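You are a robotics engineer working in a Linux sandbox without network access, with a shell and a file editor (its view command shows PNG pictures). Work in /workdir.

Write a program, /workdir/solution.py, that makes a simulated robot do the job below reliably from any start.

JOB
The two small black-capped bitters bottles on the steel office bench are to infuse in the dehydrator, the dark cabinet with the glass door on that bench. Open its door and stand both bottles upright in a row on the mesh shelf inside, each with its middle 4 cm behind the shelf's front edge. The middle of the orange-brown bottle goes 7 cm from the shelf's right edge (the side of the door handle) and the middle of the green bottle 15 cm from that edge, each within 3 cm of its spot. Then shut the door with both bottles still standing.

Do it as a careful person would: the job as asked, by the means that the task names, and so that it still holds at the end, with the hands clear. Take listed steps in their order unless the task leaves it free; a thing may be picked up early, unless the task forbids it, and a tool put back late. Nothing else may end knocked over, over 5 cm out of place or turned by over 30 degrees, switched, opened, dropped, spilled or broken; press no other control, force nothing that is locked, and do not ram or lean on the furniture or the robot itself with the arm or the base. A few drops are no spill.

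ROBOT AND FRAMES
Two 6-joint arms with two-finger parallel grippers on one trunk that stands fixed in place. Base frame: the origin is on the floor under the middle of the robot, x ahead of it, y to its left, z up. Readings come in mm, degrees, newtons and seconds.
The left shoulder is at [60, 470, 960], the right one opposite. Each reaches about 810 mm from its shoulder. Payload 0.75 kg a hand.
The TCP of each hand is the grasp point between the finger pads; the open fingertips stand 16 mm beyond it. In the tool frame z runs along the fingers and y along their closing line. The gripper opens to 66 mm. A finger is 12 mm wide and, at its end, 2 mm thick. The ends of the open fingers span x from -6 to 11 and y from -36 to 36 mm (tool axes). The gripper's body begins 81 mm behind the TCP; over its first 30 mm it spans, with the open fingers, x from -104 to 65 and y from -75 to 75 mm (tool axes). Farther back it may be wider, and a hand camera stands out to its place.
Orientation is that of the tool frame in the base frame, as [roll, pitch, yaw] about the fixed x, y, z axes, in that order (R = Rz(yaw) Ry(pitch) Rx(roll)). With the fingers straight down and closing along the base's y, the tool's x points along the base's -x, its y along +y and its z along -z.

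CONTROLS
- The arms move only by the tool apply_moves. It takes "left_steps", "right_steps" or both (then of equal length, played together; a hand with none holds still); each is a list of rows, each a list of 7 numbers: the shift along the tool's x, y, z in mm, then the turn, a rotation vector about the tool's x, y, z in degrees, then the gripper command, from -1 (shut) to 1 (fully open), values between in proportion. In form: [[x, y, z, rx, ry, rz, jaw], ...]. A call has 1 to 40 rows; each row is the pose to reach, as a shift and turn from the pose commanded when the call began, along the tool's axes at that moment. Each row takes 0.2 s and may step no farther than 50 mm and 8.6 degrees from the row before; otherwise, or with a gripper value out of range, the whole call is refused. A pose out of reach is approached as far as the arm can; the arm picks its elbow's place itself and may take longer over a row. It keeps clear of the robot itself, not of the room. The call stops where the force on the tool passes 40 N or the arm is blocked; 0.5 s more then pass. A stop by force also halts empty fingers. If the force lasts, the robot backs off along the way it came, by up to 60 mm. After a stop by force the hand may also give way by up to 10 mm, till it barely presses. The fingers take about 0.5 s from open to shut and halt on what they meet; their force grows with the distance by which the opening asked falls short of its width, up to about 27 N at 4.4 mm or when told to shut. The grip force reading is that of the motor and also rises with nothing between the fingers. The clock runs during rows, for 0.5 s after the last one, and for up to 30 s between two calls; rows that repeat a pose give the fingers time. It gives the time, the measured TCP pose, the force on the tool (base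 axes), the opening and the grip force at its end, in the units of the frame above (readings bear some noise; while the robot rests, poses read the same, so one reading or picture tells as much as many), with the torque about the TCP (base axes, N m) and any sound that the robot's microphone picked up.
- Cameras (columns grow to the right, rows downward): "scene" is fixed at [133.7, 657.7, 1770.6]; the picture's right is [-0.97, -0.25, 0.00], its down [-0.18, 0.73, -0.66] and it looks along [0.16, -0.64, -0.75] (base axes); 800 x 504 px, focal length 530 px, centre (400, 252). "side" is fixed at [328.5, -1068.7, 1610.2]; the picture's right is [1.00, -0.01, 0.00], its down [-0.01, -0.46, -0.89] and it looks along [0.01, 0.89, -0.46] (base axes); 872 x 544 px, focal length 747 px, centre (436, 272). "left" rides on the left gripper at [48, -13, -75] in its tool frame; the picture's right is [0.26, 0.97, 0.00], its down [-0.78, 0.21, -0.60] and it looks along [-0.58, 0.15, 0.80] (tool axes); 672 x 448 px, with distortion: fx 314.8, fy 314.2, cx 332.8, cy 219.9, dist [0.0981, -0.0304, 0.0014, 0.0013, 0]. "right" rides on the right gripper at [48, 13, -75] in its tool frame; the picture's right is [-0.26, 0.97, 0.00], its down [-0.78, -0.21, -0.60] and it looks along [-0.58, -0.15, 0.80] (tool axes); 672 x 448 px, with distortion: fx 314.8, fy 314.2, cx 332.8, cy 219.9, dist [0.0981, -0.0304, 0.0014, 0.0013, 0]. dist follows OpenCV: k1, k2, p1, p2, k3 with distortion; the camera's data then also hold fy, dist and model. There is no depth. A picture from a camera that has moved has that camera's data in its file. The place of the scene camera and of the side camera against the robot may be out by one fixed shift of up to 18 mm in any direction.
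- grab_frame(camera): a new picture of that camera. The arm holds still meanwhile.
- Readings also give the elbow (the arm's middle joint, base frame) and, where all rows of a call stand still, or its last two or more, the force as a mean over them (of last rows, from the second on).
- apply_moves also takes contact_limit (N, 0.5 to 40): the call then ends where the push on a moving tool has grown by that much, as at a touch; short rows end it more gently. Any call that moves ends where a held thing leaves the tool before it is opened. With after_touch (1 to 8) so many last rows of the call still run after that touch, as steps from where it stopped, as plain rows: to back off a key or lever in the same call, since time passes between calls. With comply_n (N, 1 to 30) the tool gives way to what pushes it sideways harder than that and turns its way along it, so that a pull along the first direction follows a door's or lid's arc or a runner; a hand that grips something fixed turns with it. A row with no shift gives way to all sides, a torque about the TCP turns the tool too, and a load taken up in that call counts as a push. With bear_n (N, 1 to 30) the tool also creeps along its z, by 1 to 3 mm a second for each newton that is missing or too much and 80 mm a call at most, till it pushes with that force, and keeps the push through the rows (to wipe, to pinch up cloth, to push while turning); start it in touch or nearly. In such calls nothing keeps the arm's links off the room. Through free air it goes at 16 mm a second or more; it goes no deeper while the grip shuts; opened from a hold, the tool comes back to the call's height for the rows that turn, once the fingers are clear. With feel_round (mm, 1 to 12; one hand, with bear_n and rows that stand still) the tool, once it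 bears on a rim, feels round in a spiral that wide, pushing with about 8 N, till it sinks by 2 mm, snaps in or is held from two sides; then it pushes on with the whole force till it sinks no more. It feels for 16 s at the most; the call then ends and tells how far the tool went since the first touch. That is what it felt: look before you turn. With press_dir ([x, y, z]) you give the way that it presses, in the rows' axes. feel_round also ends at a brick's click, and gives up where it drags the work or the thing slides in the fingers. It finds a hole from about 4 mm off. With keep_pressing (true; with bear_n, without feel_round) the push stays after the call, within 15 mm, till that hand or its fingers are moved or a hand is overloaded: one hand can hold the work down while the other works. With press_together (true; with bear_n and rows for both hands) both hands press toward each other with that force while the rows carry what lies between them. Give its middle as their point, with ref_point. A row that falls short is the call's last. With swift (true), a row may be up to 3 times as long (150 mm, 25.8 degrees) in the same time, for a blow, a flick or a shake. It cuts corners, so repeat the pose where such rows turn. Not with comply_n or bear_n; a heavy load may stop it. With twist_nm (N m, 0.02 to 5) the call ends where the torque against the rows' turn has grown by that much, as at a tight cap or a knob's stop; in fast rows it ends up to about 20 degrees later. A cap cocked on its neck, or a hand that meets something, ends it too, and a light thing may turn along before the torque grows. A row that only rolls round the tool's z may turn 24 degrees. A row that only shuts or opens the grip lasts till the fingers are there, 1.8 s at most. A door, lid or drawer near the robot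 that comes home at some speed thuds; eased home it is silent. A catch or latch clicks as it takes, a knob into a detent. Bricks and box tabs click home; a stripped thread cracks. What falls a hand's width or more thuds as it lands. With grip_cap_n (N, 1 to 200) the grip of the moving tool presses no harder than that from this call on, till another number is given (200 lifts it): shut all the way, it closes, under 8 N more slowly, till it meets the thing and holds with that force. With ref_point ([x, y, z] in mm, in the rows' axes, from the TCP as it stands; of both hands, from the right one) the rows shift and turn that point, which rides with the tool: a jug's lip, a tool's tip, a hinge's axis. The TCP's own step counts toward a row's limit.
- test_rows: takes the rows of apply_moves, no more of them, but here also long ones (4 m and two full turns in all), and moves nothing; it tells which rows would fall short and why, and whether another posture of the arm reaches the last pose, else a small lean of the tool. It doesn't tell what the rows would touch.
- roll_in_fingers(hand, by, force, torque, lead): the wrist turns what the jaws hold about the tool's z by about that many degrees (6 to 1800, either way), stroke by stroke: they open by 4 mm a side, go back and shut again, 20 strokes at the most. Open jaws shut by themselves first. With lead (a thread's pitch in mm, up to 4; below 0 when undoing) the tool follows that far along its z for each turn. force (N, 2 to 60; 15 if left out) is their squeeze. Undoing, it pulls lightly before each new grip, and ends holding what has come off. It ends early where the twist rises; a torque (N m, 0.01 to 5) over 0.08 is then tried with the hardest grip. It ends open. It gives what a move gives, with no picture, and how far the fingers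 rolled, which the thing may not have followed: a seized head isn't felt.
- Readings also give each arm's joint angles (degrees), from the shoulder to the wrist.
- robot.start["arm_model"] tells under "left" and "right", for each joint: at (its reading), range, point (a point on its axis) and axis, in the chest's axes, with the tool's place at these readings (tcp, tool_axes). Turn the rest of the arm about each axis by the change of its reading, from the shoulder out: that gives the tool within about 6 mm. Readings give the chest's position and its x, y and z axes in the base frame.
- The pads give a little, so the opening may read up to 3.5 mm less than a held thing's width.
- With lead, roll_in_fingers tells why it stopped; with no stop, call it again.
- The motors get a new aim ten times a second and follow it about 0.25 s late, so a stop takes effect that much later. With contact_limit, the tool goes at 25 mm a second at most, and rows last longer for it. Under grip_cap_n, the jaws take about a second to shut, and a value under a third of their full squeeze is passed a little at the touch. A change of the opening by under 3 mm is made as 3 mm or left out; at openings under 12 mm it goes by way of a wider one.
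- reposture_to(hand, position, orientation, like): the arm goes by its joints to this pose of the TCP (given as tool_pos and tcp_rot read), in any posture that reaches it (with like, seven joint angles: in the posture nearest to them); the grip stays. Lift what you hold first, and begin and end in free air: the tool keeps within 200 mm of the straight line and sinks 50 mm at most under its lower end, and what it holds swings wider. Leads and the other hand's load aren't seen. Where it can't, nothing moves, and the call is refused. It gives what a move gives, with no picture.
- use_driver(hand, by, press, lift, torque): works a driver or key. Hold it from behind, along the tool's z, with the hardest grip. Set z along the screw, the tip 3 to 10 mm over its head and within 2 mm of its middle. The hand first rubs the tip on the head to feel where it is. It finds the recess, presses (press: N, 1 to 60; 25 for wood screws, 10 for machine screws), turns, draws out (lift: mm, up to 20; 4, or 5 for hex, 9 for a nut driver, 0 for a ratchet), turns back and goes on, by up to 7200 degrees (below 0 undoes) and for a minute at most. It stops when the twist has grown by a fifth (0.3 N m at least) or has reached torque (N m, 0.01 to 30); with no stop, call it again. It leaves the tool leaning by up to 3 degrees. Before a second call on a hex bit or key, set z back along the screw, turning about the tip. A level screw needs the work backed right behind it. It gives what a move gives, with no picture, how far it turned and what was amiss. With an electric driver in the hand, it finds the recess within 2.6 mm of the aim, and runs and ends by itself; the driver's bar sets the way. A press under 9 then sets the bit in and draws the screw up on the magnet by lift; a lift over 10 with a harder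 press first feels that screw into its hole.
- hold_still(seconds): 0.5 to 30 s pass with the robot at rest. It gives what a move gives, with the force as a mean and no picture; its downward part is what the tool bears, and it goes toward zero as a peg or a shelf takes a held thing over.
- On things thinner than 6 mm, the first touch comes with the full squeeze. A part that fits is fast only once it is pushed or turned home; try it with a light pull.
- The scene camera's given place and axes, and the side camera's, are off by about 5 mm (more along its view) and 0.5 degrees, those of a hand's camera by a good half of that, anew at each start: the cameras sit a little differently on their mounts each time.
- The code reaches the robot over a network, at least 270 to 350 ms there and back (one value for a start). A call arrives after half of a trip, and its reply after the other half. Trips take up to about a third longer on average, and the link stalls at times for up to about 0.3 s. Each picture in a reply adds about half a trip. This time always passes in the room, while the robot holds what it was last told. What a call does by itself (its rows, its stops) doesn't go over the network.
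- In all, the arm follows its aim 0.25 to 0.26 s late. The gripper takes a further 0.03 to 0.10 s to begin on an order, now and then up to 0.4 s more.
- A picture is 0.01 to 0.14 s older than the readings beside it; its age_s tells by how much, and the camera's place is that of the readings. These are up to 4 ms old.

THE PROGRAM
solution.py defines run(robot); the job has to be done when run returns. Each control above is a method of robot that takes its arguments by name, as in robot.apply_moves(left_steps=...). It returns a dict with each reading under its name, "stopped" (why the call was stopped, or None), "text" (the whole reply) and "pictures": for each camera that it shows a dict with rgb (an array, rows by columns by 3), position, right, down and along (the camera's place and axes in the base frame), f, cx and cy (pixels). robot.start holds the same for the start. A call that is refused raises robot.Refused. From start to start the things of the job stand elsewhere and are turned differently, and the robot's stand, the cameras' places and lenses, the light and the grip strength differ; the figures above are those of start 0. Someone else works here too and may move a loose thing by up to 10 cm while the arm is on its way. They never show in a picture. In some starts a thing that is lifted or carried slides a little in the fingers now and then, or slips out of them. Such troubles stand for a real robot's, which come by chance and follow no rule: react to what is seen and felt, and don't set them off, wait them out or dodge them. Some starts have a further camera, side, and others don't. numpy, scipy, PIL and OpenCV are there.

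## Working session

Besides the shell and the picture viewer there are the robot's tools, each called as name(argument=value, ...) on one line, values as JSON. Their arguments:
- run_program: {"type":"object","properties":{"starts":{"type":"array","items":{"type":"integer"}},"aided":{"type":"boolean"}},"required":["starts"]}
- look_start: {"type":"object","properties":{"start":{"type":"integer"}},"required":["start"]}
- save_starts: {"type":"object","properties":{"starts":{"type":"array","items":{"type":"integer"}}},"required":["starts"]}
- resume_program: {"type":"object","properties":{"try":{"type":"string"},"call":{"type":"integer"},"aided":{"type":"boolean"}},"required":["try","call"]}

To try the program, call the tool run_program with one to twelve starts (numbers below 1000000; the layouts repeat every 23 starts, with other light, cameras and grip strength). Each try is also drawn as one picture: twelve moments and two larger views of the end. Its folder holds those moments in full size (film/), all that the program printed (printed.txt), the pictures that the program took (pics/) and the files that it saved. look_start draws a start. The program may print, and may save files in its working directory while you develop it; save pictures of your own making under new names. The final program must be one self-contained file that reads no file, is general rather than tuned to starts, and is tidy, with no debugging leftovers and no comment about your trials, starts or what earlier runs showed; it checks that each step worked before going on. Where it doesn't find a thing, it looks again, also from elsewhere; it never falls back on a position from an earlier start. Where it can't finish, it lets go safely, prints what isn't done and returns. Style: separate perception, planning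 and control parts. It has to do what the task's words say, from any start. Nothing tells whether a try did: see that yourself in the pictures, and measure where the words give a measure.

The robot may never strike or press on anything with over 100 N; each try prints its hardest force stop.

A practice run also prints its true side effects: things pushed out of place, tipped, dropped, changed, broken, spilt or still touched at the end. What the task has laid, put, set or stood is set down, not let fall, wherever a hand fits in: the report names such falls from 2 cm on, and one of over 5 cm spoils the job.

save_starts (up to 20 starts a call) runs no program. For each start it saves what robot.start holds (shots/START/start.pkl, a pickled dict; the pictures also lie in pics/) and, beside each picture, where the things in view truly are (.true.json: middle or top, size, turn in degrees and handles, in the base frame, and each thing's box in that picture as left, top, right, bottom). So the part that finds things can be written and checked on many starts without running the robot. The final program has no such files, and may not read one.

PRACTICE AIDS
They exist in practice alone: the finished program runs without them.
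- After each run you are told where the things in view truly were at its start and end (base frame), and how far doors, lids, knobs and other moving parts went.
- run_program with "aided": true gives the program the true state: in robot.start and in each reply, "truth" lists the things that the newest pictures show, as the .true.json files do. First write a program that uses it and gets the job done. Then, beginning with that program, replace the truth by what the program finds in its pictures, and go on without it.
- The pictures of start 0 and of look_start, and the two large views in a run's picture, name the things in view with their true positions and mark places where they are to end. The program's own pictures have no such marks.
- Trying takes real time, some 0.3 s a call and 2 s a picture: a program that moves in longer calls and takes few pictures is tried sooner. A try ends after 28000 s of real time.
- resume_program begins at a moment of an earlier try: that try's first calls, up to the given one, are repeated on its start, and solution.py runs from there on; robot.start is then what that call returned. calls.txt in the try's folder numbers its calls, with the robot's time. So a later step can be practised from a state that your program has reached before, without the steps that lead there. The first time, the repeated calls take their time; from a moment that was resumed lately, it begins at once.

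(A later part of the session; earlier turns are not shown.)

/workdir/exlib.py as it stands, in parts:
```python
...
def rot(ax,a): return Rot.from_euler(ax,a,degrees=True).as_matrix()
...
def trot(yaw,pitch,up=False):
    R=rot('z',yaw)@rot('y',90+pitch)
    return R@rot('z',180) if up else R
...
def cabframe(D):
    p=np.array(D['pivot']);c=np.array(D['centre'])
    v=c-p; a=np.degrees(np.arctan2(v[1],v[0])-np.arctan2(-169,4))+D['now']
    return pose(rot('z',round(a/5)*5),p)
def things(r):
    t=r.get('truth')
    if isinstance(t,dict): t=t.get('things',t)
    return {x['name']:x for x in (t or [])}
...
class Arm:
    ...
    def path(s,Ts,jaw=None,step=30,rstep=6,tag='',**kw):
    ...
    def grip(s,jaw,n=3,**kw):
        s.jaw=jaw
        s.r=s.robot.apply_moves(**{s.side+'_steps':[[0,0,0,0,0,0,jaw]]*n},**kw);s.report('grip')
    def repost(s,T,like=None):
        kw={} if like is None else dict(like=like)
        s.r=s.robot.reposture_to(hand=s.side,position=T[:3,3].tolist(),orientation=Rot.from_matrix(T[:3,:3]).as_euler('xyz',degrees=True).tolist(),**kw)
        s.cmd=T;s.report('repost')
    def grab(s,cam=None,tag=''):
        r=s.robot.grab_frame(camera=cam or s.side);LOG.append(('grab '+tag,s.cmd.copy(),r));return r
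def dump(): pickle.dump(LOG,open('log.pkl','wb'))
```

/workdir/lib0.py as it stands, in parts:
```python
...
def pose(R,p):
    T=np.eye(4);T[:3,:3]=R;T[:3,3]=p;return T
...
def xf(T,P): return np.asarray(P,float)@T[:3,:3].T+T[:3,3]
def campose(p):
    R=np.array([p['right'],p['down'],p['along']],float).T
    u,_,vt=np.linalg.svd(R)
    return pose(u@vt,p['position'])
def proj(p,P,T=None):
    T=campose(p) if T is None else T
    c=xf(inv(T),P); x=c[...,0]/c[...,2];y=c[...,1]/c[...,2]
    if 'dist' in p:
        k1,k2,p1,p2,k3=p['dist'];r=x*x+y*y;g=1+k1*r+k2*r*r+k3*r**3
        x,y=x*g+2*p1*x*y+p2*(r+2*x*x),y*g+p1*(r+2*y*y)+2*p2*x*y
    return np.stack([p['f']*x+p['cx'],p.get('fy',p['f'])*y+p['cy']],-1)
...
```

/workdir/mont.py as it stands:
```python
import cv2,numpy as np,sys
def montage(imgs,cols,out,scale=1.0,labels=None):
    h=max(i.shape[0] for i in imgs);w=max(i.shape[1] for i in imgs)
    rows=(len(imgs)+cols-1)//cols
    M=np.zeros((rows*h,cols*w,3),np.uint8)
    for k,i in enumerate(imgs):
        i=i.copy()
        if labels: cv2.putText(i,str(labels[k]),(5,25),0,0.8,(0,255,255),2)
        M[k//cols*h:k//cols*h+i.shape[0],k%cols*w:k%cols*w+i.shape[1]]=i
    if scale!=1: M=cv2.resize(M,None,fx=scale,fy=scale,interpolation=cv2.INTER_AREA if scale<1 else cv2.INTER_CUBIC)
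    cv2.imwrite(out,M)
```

```bash
cd /workdir; ls runs/003_start0 runs/003_start0/pics | head -80 | tr '\n' ' '; cut -c1-330 runs/003_start0/printed.txt | grep -v '^left_\|^chest' | head -60
```

```text
runs/003_start0: calls.txt film film.png log.pkl pics printed.txt solution.py  runs/003_start0/pics: 000_left.json 000_left.png 000_right.json 000_right.png 000_scene.json 000_scene.png 000_side.json 000_side.png 002_right.json 002_right.png 005_right.json 005_right.png 007_right.json 007_right.png 008_side.json 008_side.png 011_right.json 011_right.png 013_side.json 013_side.png 015_side.json 015_side.png 018_side.json 018_side.png 020_side.json 020_side.png 023_side.json 023_side.png 024_right.json 024_right.png 025_scene.json 025_scene.png 028_scene.json 028_scene.png 030_right.json 030_right.png 032_right.json 032_right.png 035_right.json 035_right.png 038_right.json 038_right.png 040_right.json 040_right.png 041_scene.json 041_scene.png 042_side.json 042_side.png look t 2.7 stop None pos [ 304.9 -186.8 1155.5] err [-0.1  3.2 -4.5] [-0.5  0.2 -0.3] F [4.0, 12.0, 6.5] w 65.9 0.0 q [ 69.9 -15.7   0.  101.9 -44.7  70.8  66.4] [] []
clock: 2.7
right_tool_pos: [304.9, -186.8, 1155.5]
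right_tcp_rot: [-179.3, 49.7, -169.8]
right_force: [4.0, 12.0, 6.5]
right_ft_torque: [-0.2, 0.15, -0.29]
right_grip_width: 65.9
right_gripper_force: 0.0
right_joint angles: [69.9, -15.7, 0.0, 101.9, -44.7, 70.8, 66.4]
right_elbow: [51.9, -491.9, 1265.0]
right joints allow a turn about the tool's z of: [100.0, -240.0]
dict_keys(['stopped', 'text', 'clock', 'left_tool_pos', 'left_tcp_rot', 'left_force', 'left_ft_torque', 'left_grip_width', 'left_gripper_force', 'left_joint angles', 'left_elbow', 'right_tool_pos', 'right_tcp_rot', 'right_force', 'right_ft_torque', 'right_grip_width', 'right_gripper_force', 'right_joint angles', 'right_elbow', "
taken
dict_keys(['stopped', 'text', 'taken', 'truth', 'pictures'])
pre t 5.2 stop None pos [ 420.7 -196.7 1116.8] err [-4.3 -0.7  6.8] [ 0.5 -0.1 -0.1] F [-2.2, 0.6, 5.1] w 40.0 0.1 q [ 53.9  -6.9   0.  106.2 -58.4  49.9  76.6] [] []
at t 8.0 stop None pos [ 497.6 -192.6 1064.3] err [-3.4 -2.6 -0.7] [-0.   0.3 -0.2] F [-11.0, -10.3, -1.8] w 40.0 0.0 q [ 44.7   5.3   0.  101.8 -62.6  38.6  79.2] [] []
grip t 11.8 stop None pos [ 499.1 -193.  1064.5] err [-1.9 -3.  -0.5] [ 0.1  0.2 -0.2] F [-11.8, -4.8, 1.3] w 10.0 15.8 q [ 44.5   5.5   0.  101.6 -62.5  38.4  79.1] [] []
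open15 t 14.2 stop None pos [ 429.7 -177.6 1067. ] err [ 6.7 -6.8  2. ] [-0.3 -0.3 -0.9] F [9.0, 4.6, 5.5] w 10.0 15.7 q [ 55.   -0.3   0.  108.6 -66.1  47.7  87.8] [] []
{'name': 'dehydrator door', 'centre': [500.0, -49.0, 1034.0], 'handles': [[431.0, -174.0, 1035.0]], 'moves': 'turns', 'axis': [0.0, 0.0, -1.0], 'pivot': [535.0, 116.0, 900.0], 'now': 13.4, 'shut_open': [0.0, 105.0]}
open30 t 16.6 stop None pos [ 352.3 -137.  1068.8] err [-0.3 -5.   3.8] [ 0.1 -0.5 -0. ] F [-4.5, -16.2, 0.0] w 10.0 15.6 q [ 69.4  -1.    0.  109.1 -65.8  59.3  94.7] [] []
{'name': 'dehydrator door', 'centre': [455.0, -32.0, 1034.0], 'handles': [[353.0, -132.0, 1035.0]], 'moves': 'turns', 'axis': [0.0, 0.0, -1.0], 'pivot': [535.0, 116.0, 900.0], 'now': 30.0, 'shut_open': [0.0, 105.0]}
open45 t 19.0 stop None pos [ 293.   -81.7 1070. ] err [-1.6 -5.4  5. ] [ 0.2 -0.3  0.1] F [-6.3, -20.3, -0.3] w 9.6 14.2 q [ 80.8   5.7   0.  100.5 -63.7  69.7  97.8] [] []
{'name': 'dehydrator door', 'centre': [419.0, -7.0, 1034.0], 'handles': [[295.0, -77.0, 1035.0]], 'moves': 'turns', 'axis': [0.0, 0.0, -1.0], 'pivot': [535.0, 116.0, 900.0], 'now': 44.8, 'shut_open': [0.0, 105.0]}
open60 t 21.9 stop None pos [ 246.    -8.1 1069.3] err [-7.  -0.5  4.3] [ 0.2 -0.1  0.4] F [-5.8, -22.3, -1.7] w 8.5 18.4 q [ 88.2  18.3   0.   82.7 -61.4  78.2  96.2] [] []
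{'name': 'dehydrator door', 'centre': [390.0, 30.0, 1034.0], 'handles': [[251.0, -3.0, 1035.0]], 'moves': 'turns', 'axis': [0.0, 0.0, -1.0], 'pivot': [535.0, 116.0, 900.0], 'now': 61.0, 'shut_open': [0.0, 105.0]}
open75 t 24.8 stop stopped in row 5 (right hand): the held thing left the tool; the commanded pose is now the measured one pos [ 221.9   60.2 1067. ] err [-8.7 -9.4  2. ] [0.4 0.  0.8] F [-0.9, 8.1, 2.2] w 0.0 19.7 q [ 91.1  32.7   0.   59.8 -60.1  84.5  90.2] [] []
clock: 24.8
right_tool_pos: [221.9, 60.2, 1067.0]
right_tcp_rot: [179.2, 60.0, -174.9]
right_force: [-0.9, 8.1, 2.2]
right_ft_torque: [-0.11, -0.12, -0.12]
right_grip_width: 0.0
right_gripper_force: 19.7
right_joint angles: [91.1, 32.7, 0.0, 59.8, -60.1, 84.5, 90.2]
right_elbow: [55.9, -258.1, 1180.0]
right joints allow a turn about the tool's z of: [80.0, -260.0]
stopped in row 5 (right hand): the held thing left the tool; the commanded pose is now the measured one
{'name': 'dehydrator door', 'centre': [374.0, 67.0, 1034.0], 'handles': [[231.0, 67.0, 1035.0]], 'moves': 'turns', 'axis': [0.0, 0.0, -1.0], 'pivot': [535.0, 116.0, 900.0], 'now': 74.4, 'shut_open': [0.0, 105.0]}
grip t 28.2 stop None pos [ 221.8   60.1 1066.6] err [-0.1 -0.1 -0.4] [-0.   0.1  0. ] F [0.0, 3.6, 0.7] w 25.9 0.0 q [ 91.1  32.7   0.   59.9 -60.   84.4  90.2] [] []
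back t 29.9 stop None pos [ 170.7   54.6 1090.7] err [ 0.5 -0.1 -6.3] [-0.5 -0.1 -0.1] F [3.2, -12.7, -8.5] w 25.9 0.1 q [ 96.9  32.4   0.   55.7 -59.9  91.9  88.8] [] []
{'name': 'dehydrator door', 'centre': [374.0, 67.0, 1034.0], 'handles': [[231.0, 67.0, 1035.0]], 'moves': 'turns', 'axis': [0.0, 0.0, -1.0], 'pivot': [535.0, 116.0, 900.0], 'now': 74.4, 'shut_open': [0.0, 105.0]}
look2 t 32.5 stop None pos [ 183.9  -81.9 1156.7] err [-1.1  2.1 -3.3] [-0.4 -0.2 -0.7] F [-2.4, 17.0, 6.7] w 65.9 0.0 q [ 97.3  -2.1   0.   93.2 -60.   83.5  87. ] [] []
look3 t 35.1 stop None pos [ 334.4  -87.7 1103.8] err [-0.6 -3.7  3.8] [ 0.4 -0.2 -0.1] F [-8.5, -14.3, -7.0] w 65.9 0.0 q [ 66.7   3.7   0.   86.2 -33.5  66.3  59. ] [] []
look3 t 37.8 stop None pos [ 338.2  -81.5 1153.8] err [ 3.2  2.5 -6.2] [-0.6  0.8 -0. ] F [5.1, 17.0, 4.5] w 65.9 0.1 q [ 74.7  -0.6   0.  100.6 -77.4  58.5  91.7] [] []
roll t 45.1 stop None pos [ 337.   -82.4 1154.2] err [ 2.   1.6 -5.8] [ 0.2  0.7 -0.2] F [4.2, 12.5, 1.1] w 65.9 0.0 q [ 74.9  -0.9   0.  101.1 -77.9  58.6 -86.1] [] []
look4 t 47.4 stop None pos [ 431.8  -89.3 1123.6] err [-3.2 -5.3  3.6] [0.8 0.4 0.2] F [-8.1, -15.3, -3.1] w 65.9 0.2 q [ 64.1  10.9   0.   95.4 -88.   57.3 -76.5] [] []
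{'name': 'dehydrator door', 'centre': [374.0, 67.0, 1034.0], 'handles': [[231.0, 67.0, 1035.0]], 'moves': 'turns', 'axis': [0.0, 0.0, -1.0], 'pivot': [535.0, 116.0, 900.0], 'now': 74.4, 'shut_open': [0.0, 105.0]}
```

View /workdir/runs/003_start0/film.png

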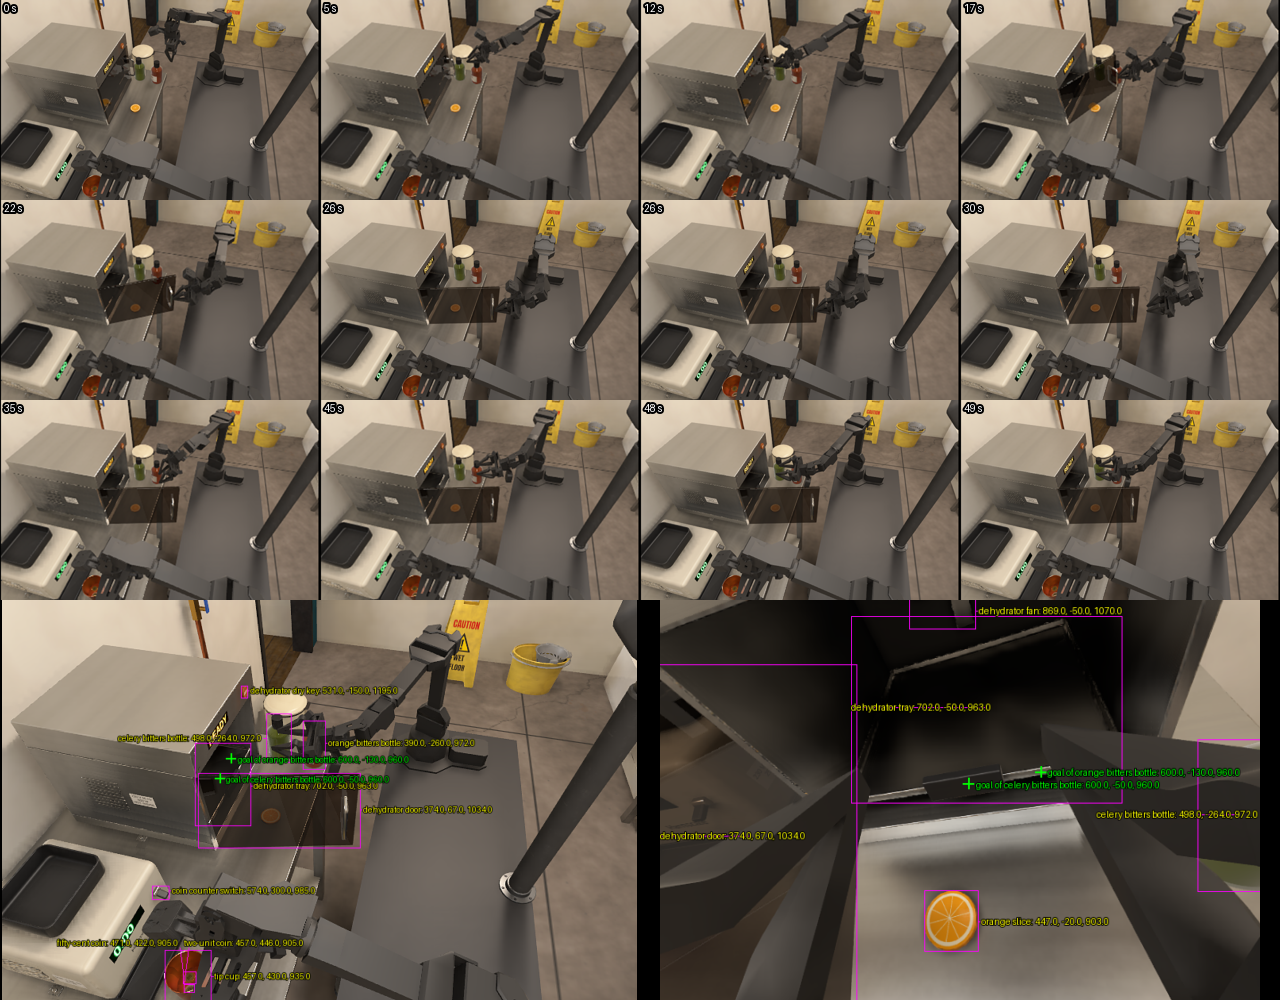

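```bash
cd /workdir; python -c "
from mont import *
N=['002','005','007','011','030','032','035','038','040']
montage([(255*(cv2.imread(f'runs/003_start0/pics/{n}_right.png')/255.)**0.6).astype(np.uint8) for n in N],3,'v/a.png',0.9,N)
import pickle
L=pickle.load(open('runs/003_start0/log.pkl','rb'))
for t in L[-3][2]['truth']: print(t)
"
```

```text
{'name': 'dehydrator door', 'centre': [374.0, 67.0, 1034.0], 'handles': [[231.0, 67.0, 1035.0]], 'moves': 'turns', 'axis': [0.0, 0.0, -1.0], 'pivot': [535.0, 116.0, 900.0], 'now': 74.4, 'shut_open': [0.0, 105.0]}
{'name': 'orange bitters bottle', 'centre': [390.0, -260.0, 972.0], 'size': [68.0, 68.0, 145.0], 'yaw': 90.0, 'tilt': 0, 'foot_top_z': [900.0, 1045.0]}
{'name': 'drying mesh', 'top': [677.0, -50.0, 963.0], 'size': [240.0, 180.0], 'yaw': -90.0}
{'name': 'celery bitters bottle', 'centre': [498.0, -264.0, 972.0], 'size': [68.0, 68.0, 145.0], 'yaw': 11.0, 'tilt': 0, 'foot_top_z': [900.0, 1045.0]}
{'name': 'dehydrator dry key', 'centre': [531.0, -150.0, 1195.0], 'handles': [[528.0, -150.0, 1195.0]], 'moves': 'slides', 'axis': [1.0, 0.0, 0.0], 'now': -0.0, 'shut_open': [0.0, 4.0]}
{'name': 'orange slice', 'centre': [447.0, -20.0, 903.0], 'size': [54.0, 54.0, 7.0], 'yaw': -114.0, 'tilt': 0, 'foot_top_z': [900.0, 907.0]}
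{'name': 'tip cup', 'centre': [457.0, 430.0, 935.0], 'size': [80.0, 80.0, 70.0], 'yaw': 170.0, 'tilt': 0, 'foot_top_z': [900.0, 970.0]}
{'name': 'two-unit coin', 'centre': [457.0, 446.0, 905.0], 'size': [26.0, 26.0, 2.0], 'yaw': -137.0, 'tilt': 0, 'foot_top_z': [904.0, 906.0]}
{'name': 'fifty-cent coin', 'centre': [471.0, 422.0, 905.0], 'size': [24.0, 24.0, 2.0], 'yaw': 63.0, 'tilt': 0, 'foot_top_z': [904.0, 906.0]}
{'name': 'dehydrator tray', 'centre': [702.0, -50.0, 963.0], 'handles': [[557.0, -50.0, 985.0]], 'moves': 'slides', 'axis': [-1.0, 0.0, 0.0], 'now': 0.0, 'shut_open': [0.0, 220.0]}
{'name': 'orange slice', 'centre': [450.0, 600.0, 903.0], 'size': [54.0, 54.0, 7.0], 'yaw': 90.0, 'tilt': 0, 'foot_top_z': [900.0, 907.0]}
{'name': 'coin counter switch', 'centre': [574.0, 300.0, 985.0], 'handles': [[567.0, 300.0, 982.0]], 'moves': 'turns', 'axis': [0.0, 1.0, 0.0], 'pivot': [587.0, 300.0, 990.0], 'now': -0.0, 'shut_open': [0.0, 44.0]}
{'name': 'dehydrator fan', 'centre': [869.0, -50.0, 1070.0], 'moves': 'turns', 'axis': [1.0, 0.0, 0.0], 'pivot': [869.0, -50.0, 1070.0], 'now': 0.0, 'shut_open': [0.0, 360.0]}
```

View /workdir/v/a.png

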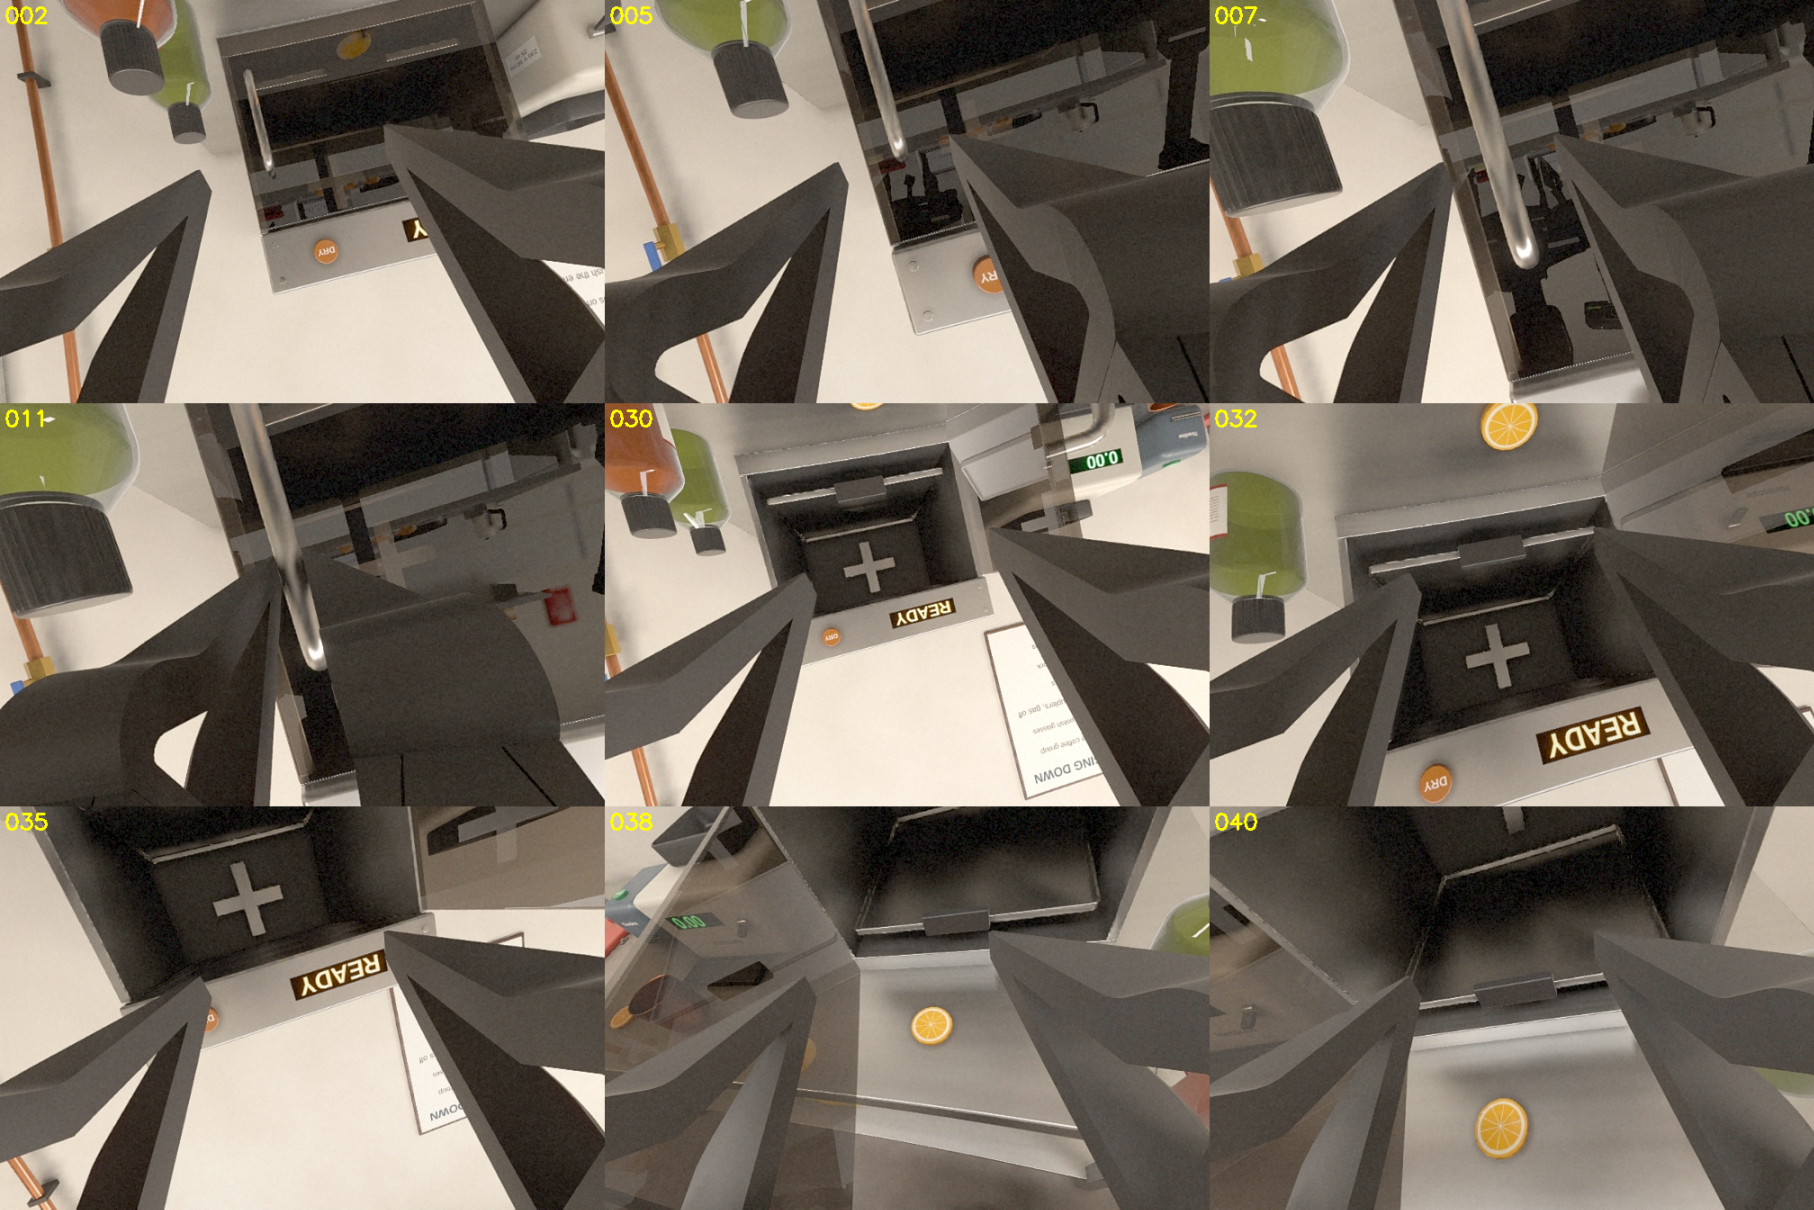

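```bash
cd /workdir; cat >> mont.py <<'E'
def zoom(f,x0,y0,x1,y1,k,g=0.55):
    i=cv2.imread(f) if isinstance(f,str) else f
    i=i[y0:y1,x0:x1]
    i=(255*(i/255.)**g).astype(np.uint8)
    i=cv2.resize(i,None,fx=k,fy=k,interpolation=cv2.INTER_CUBIC)
    for x in range((x0//10+1)*10,x1,10):
        X=int((x-x0+.5)*k);cv2.line(i,(X,0),(X,10 if x%50==0 else 4),(0,0,255),1)
        if x%50==0: cv2.putText(i,str(x),(X-12,24),0,0.45,(0,0,255),1)
    for y in range((y0//10+1)*10,y1,10):
        Y=int((y-y0+.5)*k);cv2.line(i,(0,Y),(10 if y%50==0 else 4,Y),(0,0,255),1)
        if y%50==0: cv2.putText(i,str(y),(12,Y+4),0,0.45,(0,0,255),1)
    return i
E
python -c "
from mont import *
d='runs/003_start0/pics/'
montage([zoom(d+'030_right.png',130,20,450,310,3),zoom(d+'032_right.png',130,80,570,448,2.2),zoom(d+'038_right.png',250,0,600,220,2.8),zoom(d+'040_right.png',200,0,640,300,2.2)],2,'v/a.png')
"
```

```text
(no output)
```

View /workdir/v/a.png

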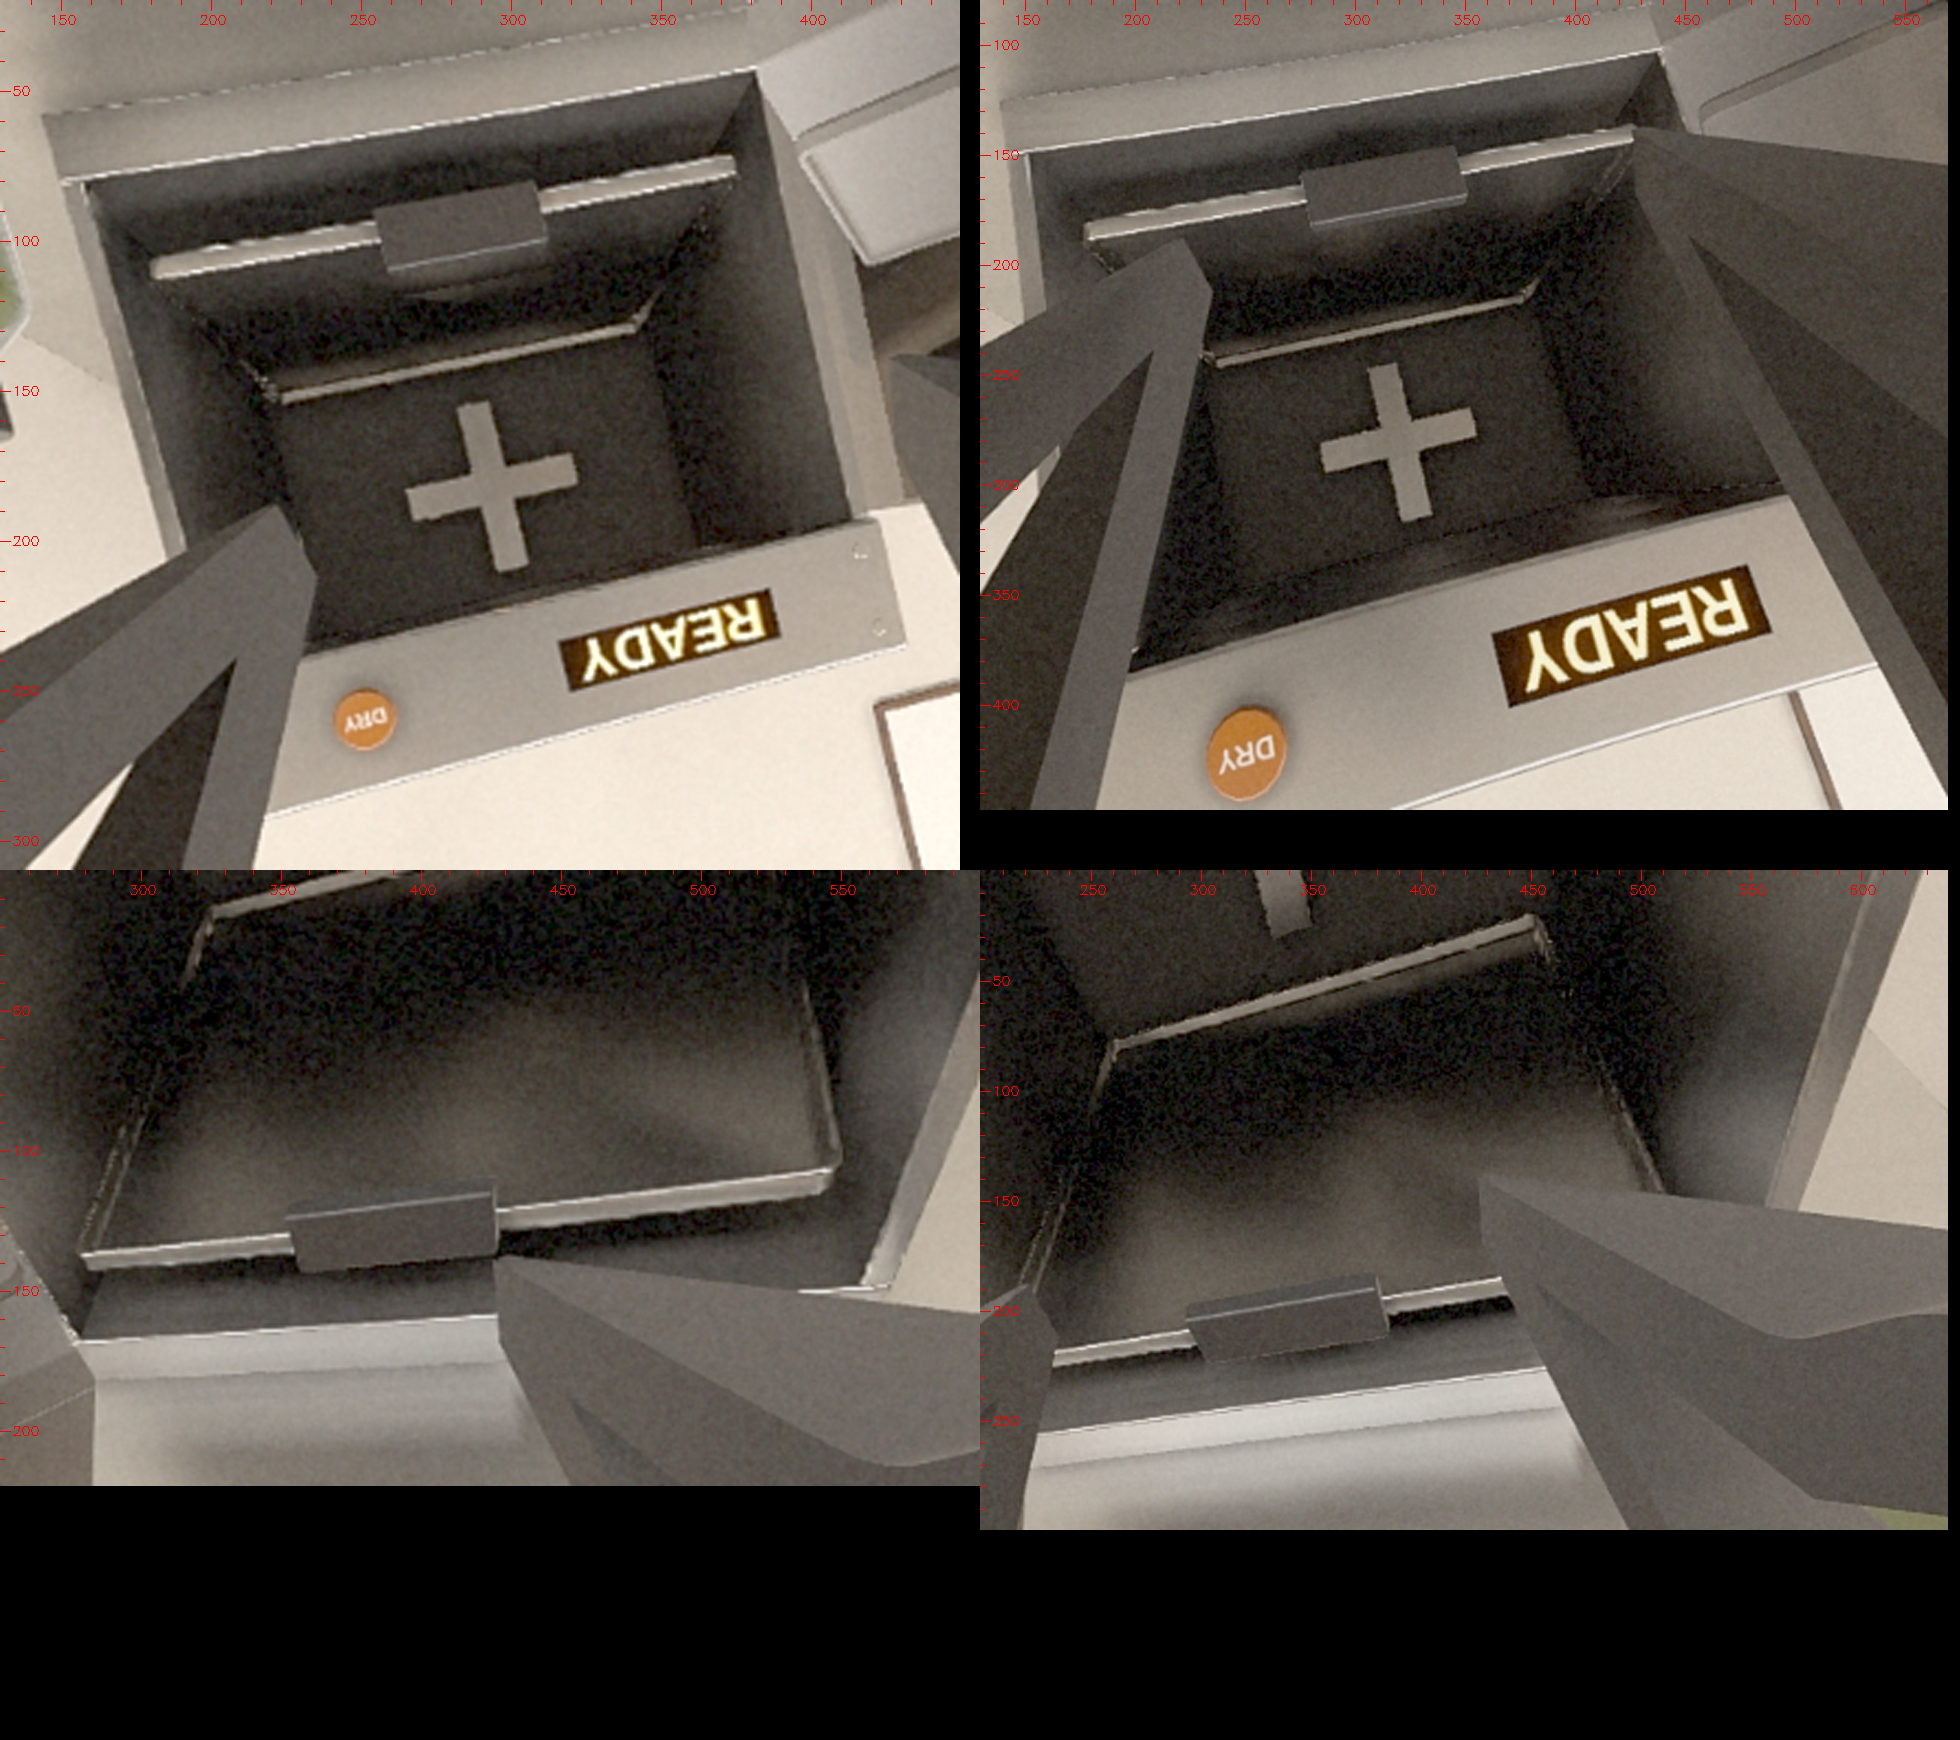

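```bash
cd /workdir; cat > ba.py <<'E'
from lib0 import *
from scipy.optimize import least_squares
np.set_printoptions(precision=1,suppress=True)
tiles={'030':(0,0,130,20,3),'032':(980,0,130,80,2.2),'038':(0,870,250,0,2.8),'040':(980,870,200,0,2.2)}
O={'BR':{'030':(43,115),'032':(1001,102)},'SRo':{'030':(62,184),'032':(1012,155),'038':(890,1286)},
'SRi':{'030':(85,182),'032':(1030,152),'038':(862,1287)},'SLi':{'030':(757,68),'032':(1660,49),'038':(78,1341)},
'RFR':{'030':(153,277),'032':(1086,240),'038':(835,1167)},'RFL':{'030':(735,173),'032':(1634,139),'038':(82,1254)},
'TBR':{'030':(374,208),'032':(1300,173),'038':(497,1253),'040':(1388,1335)},'TBL':{'030':(533,180),'032':(1455,146),'038':(300,1273),'040':(1208,1363)},
'TTR':{'030':(388,269),'032':(1311,222),'038':(496,1192),'040':(1380,1286)},'TTL':{'030':(546,238),'032':(1466,194),'038':(286,1219),'040':(1187,1316)},
'TKR':{'040':(1375,1274),'038':(493,1181)},'TKL':{'040':(1188,1304)},
'RBR':{'030':(280,403),'032':(1215,367),'040':(1533,914)},'RBL':{'030':(635,330),'032':(1525,300),'038':(212,909),'040':(1113,1042)},
'FAN':{'030':(492,485),'032':(1399,441)},'DBR':{'030':(558,641),'032':(1492,634)},'DTR':{'030':(571,691),'032':(1510,708)},
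'DBL':{'030':(770,589),'032':(1747,565)},'DTL':{'030':(781,635),'032':(1772,631)},'KEY':{'030':(365,720),'032':(1246,754)},
'PTL':{'030':(906,644)},'PBL':{'030':(875,521)}}
obs=[]
for n,o in O.items():
    for k,(X,Y) in o.items():
        ox,oy,x0,y0,s=tiles[k];obs.append((n,k,np.array([(X-ox)/s+x0-.5,(Y-oy)/s+y0-.5])))
obs+=[('SL','032',np.array([332.2,24.8])),('SL','038',np.array([363.1,242.4])),('SL','040',np.array([324.4,356.8])),('G','030',np.array([115.3,163.7])),('O','030',np.array([52,143.7])),('G','032',np.array([54.4,257]))]
P0=dict(fx=8,W=170,Wi=160,sz=30,bz=0,rx=25,rw=145,rz=70,rbx=310,tx=18,tw=40,tb=60,tt=90,tk=26,px=0,d0=-66,d1=-176,dz0=282,dz1=308,pt=330,pb=262,PW=170,fanx=330)
def pts(p):
    c=-166
    return dict(BR=[p['fx'],c-p['W'],p['bz']],SRo=[p['fx'],c-p['W'],p['sz']],SRi=[p['fx'],c-p['Wi'],p['sz']],SLi=[p['fx'],c+p['Wi'],p['sz']],
    RFR=[p['rx'],c-p['rw'],p['rz']],RFL=[p['rx'],c+p['rw'],p['rz']],RBR=[p['rbx'],c-p['rw'],p['rz']],RBL=[p['rbx'],c+p['rw'],p['rz']],
    TBR=[p['tx'],c-p['tw'],p['tb']],TBL=[p['tx'],c+p['tw'],p['tb']],TTR=[p['tx'],c-p['tw'],p['tt']],TTL=[p['tx'],c+p['tw'],p['tt']],TKR=[p['tk'],c-p['tw'],p['tt']],TKL=[p['tk'],c+p['tw'],p['tt']],
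    FAN=[p['fanx'],c,170],DBR=[p['px'],p['d1'],p['dz0']],DTR=[p['px'],p['d1'],p['dz1']],DBL=[p['px'],p['d0'],p['dz0']],DTL=[p['px'],p['d0'],p['dz1']],
    KEY=[-7,-266,295],PTL=[p['px'],c+p['PW'],p['pt']],PBL=[p['px'],c+p['PW'],p['pb']],SL=[-88,-136,7],G=[-37,-380,145],O=[-145,-376,145])
C=pose(np.eye(3),[535,116,900])
cams={k:json.load(open(f'runs/003_start0/pics/{k}_right.json')) for k in tiles}
def unpack(x):
    p=dict(zip(P0,x[:len(P0)]));T={}
    for i,k in enumerate(tiles):
        d=x[len(P0)+6*i:][:6];A=campose(cams[k]);T[k]=pose(Rot.from_rotvec(d[3:],degrees=True).as_matrix()@A[:3,:3],A[:3,3]+d[:3])
    return p,T
def res(x):
    p,T=unpack(x);Q=pts(p)
    r=[proj(cams[k],xf(C,Q[n]),T[k])-uv for n,k,uv in obs]
    return np.r_[np.ravel(r),(x[:len(P0)]-list(P0.values()))/30,x[len(P0):]/30,(p['fanx']-331)/3]
s=least_squares(res,np.r_[list(P0.values()),np.zeros(24)],loss='soft_l1')
p,T=unpack(s.x);print({k:round(v,1) for k,v in p.items()});print(s.x[len(P0):].reshape(-1,6))
r=s.fun[:2*len(obs)].reshape(-1,2);print(r.std(),[(o[0],o[1],e.round(1)) for o,e in zip(obs,r) if np.abs(e).max()>1])
E
python ba.py
```

```text
{'fx': np.float64(9.0), 'W': np.float64(165.8), 'Wi': np.float64(158.0), 'sz': np.float64(34.3), 'bz': np.float64(5.3), 'rx': np.float64(31.3), 'rw': np.float64(145.2), 'rz': np.float64(70.6), 'rbx': np.float64(327.6), 'tx': np.float64(15.2), 'tw': np.float64(38.9), 'tb': np.float64(62.8), 'tt': np.float64(90.8), 'tk': np.float64(22.5), 'px': np.float64(-7.7), 'd0': np.float64(-65.0), 'd1': np.float64(-171.2), 'dz0': np.float64(282.4), 'dz1': np.float64(306.6), 'pt': np.float64(325.7), 'pb': np.float64(262.9), 'PW': np.float64(161.3), 'fanx': np.float64(331.2)}
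[[-12.6   3.3  -2.8   0.9   3.5   2.5]
 [-13.    5.4   2.5   3.7   2.    1.7]
 [ -4.8  -1.3  -5.5   1.    2.8   1.7]
 [ -3.9  -2.5  -8.2   1.1   3.    0.9]]
0.6737335203846331 [('BR', '032', array([ 1.2, -0.3])), ('SRi', '030', array([-1. , -0.4])), ('SLi', '032', array([-1. ,  1.2])), ('SLi', '038', array([0.4, 1. ])), ('RFL', '032', array([ 2.8, -0.2])), ('TBR', '040', array([ 1.1, -0.5])), ('TTL', '040', array([-1. ,  1.7])), ('TKR', '040', array([ 1. , -0.6])), ('TKL', '040', array([-0.4,  1.1])), ('KEY', '032', array([-0.8, -1.4])), ('SL', '032', array([ 0.4, -1. ])), ('G', '030', array([1.3, 1.9])), ('G', '032', array([-0.4,  2.9]))]
```

```bash
cd /workdir; cat exlib.py > solution.py; cat >> solution.py <<'E'
def run(robot):
  try:
    T=things(robot.start);C=cabframe(T['dehydrator door'])
    a=Arm(robot,'right')
    def P(x,y,z,yaw,pitch,up=False): return C@pose(trot(yaw,pitch,up),[x,y,z])
    for v in [(-220,-300,270,15,45),(-280,-200,270,5,40),(-250,-120,260,-10,45),(-200,-230,300,10,60),(-150,-330,260,25,45),(-150,-200,230,0,30),(-130,-306,230,5,35)]:
        a.path([P(*v)],tag='look');a.grab(tag='closed')
    a.path([P(-90,-306,200,5,35)],jaw=0.2,tag='pre');a.grab(tag='closed')
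    a.path([P(-24,-306,160,5,35)],step=15,tag='at');a.grab(tag='closed')
    a.grip(-1);a.grab(tag='closed')
    for t0 in range(0,90,15):
        Ts=[]
        for th in np.linspace(t0,t0+15,6)[1:]:
            h=rot('z',-th)@[-34,-306,160];yaw=5-th*0.15
            Ts.append(P(*(h+rot('z',yaw)@[10,0,0]),yaw,35+th*0.1))
        ok=a.path(Ts,tag='open%d'%(t0+15))
        r=a.grab(tag='door');print(things(r).get('dehydrator door'))
        if not ok: break
    a.grab('scene');a.grab('side')
    a.grip(-0.2);
    a.path([a.cmd@pose(np.eye(3),[0,0,-70])],step=15,tag='back');a.grab(tag='open')
    a.path([P(-380,-150,260,10,40)],jaw=1,tag='look2');a.grab(tag='open')
    for v in [(-250,-170,260,5,50),(-160,-120,200,-10,45),(-150,-260,250,25,50),(-100,-166,220,0,60),(-70,-166,170,0,50),(-60,-230,170,10,55),(-120,-166,200,0,30),(-150,-200,200,5,10),(-150,-200,200,5,-10),(-100,-200,235,5,-10),(-50,-200,235,5,-10),(0,-200,220,5,-10),(40,-200,210,5,-10)]:
        a.path([P(*v)],tag='look');a.grab(tag='open')
    r=a.grab('scene');a.grab('side');print(things(r).get('dehydrator door'))
    a.path([P(-120,-200,210,5,-10)],tag='out')
    a.repost(P(-200,-200,260,5,40));a.grab(tag='open')
  finally: dump()
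E
```

```text
(no output)
```

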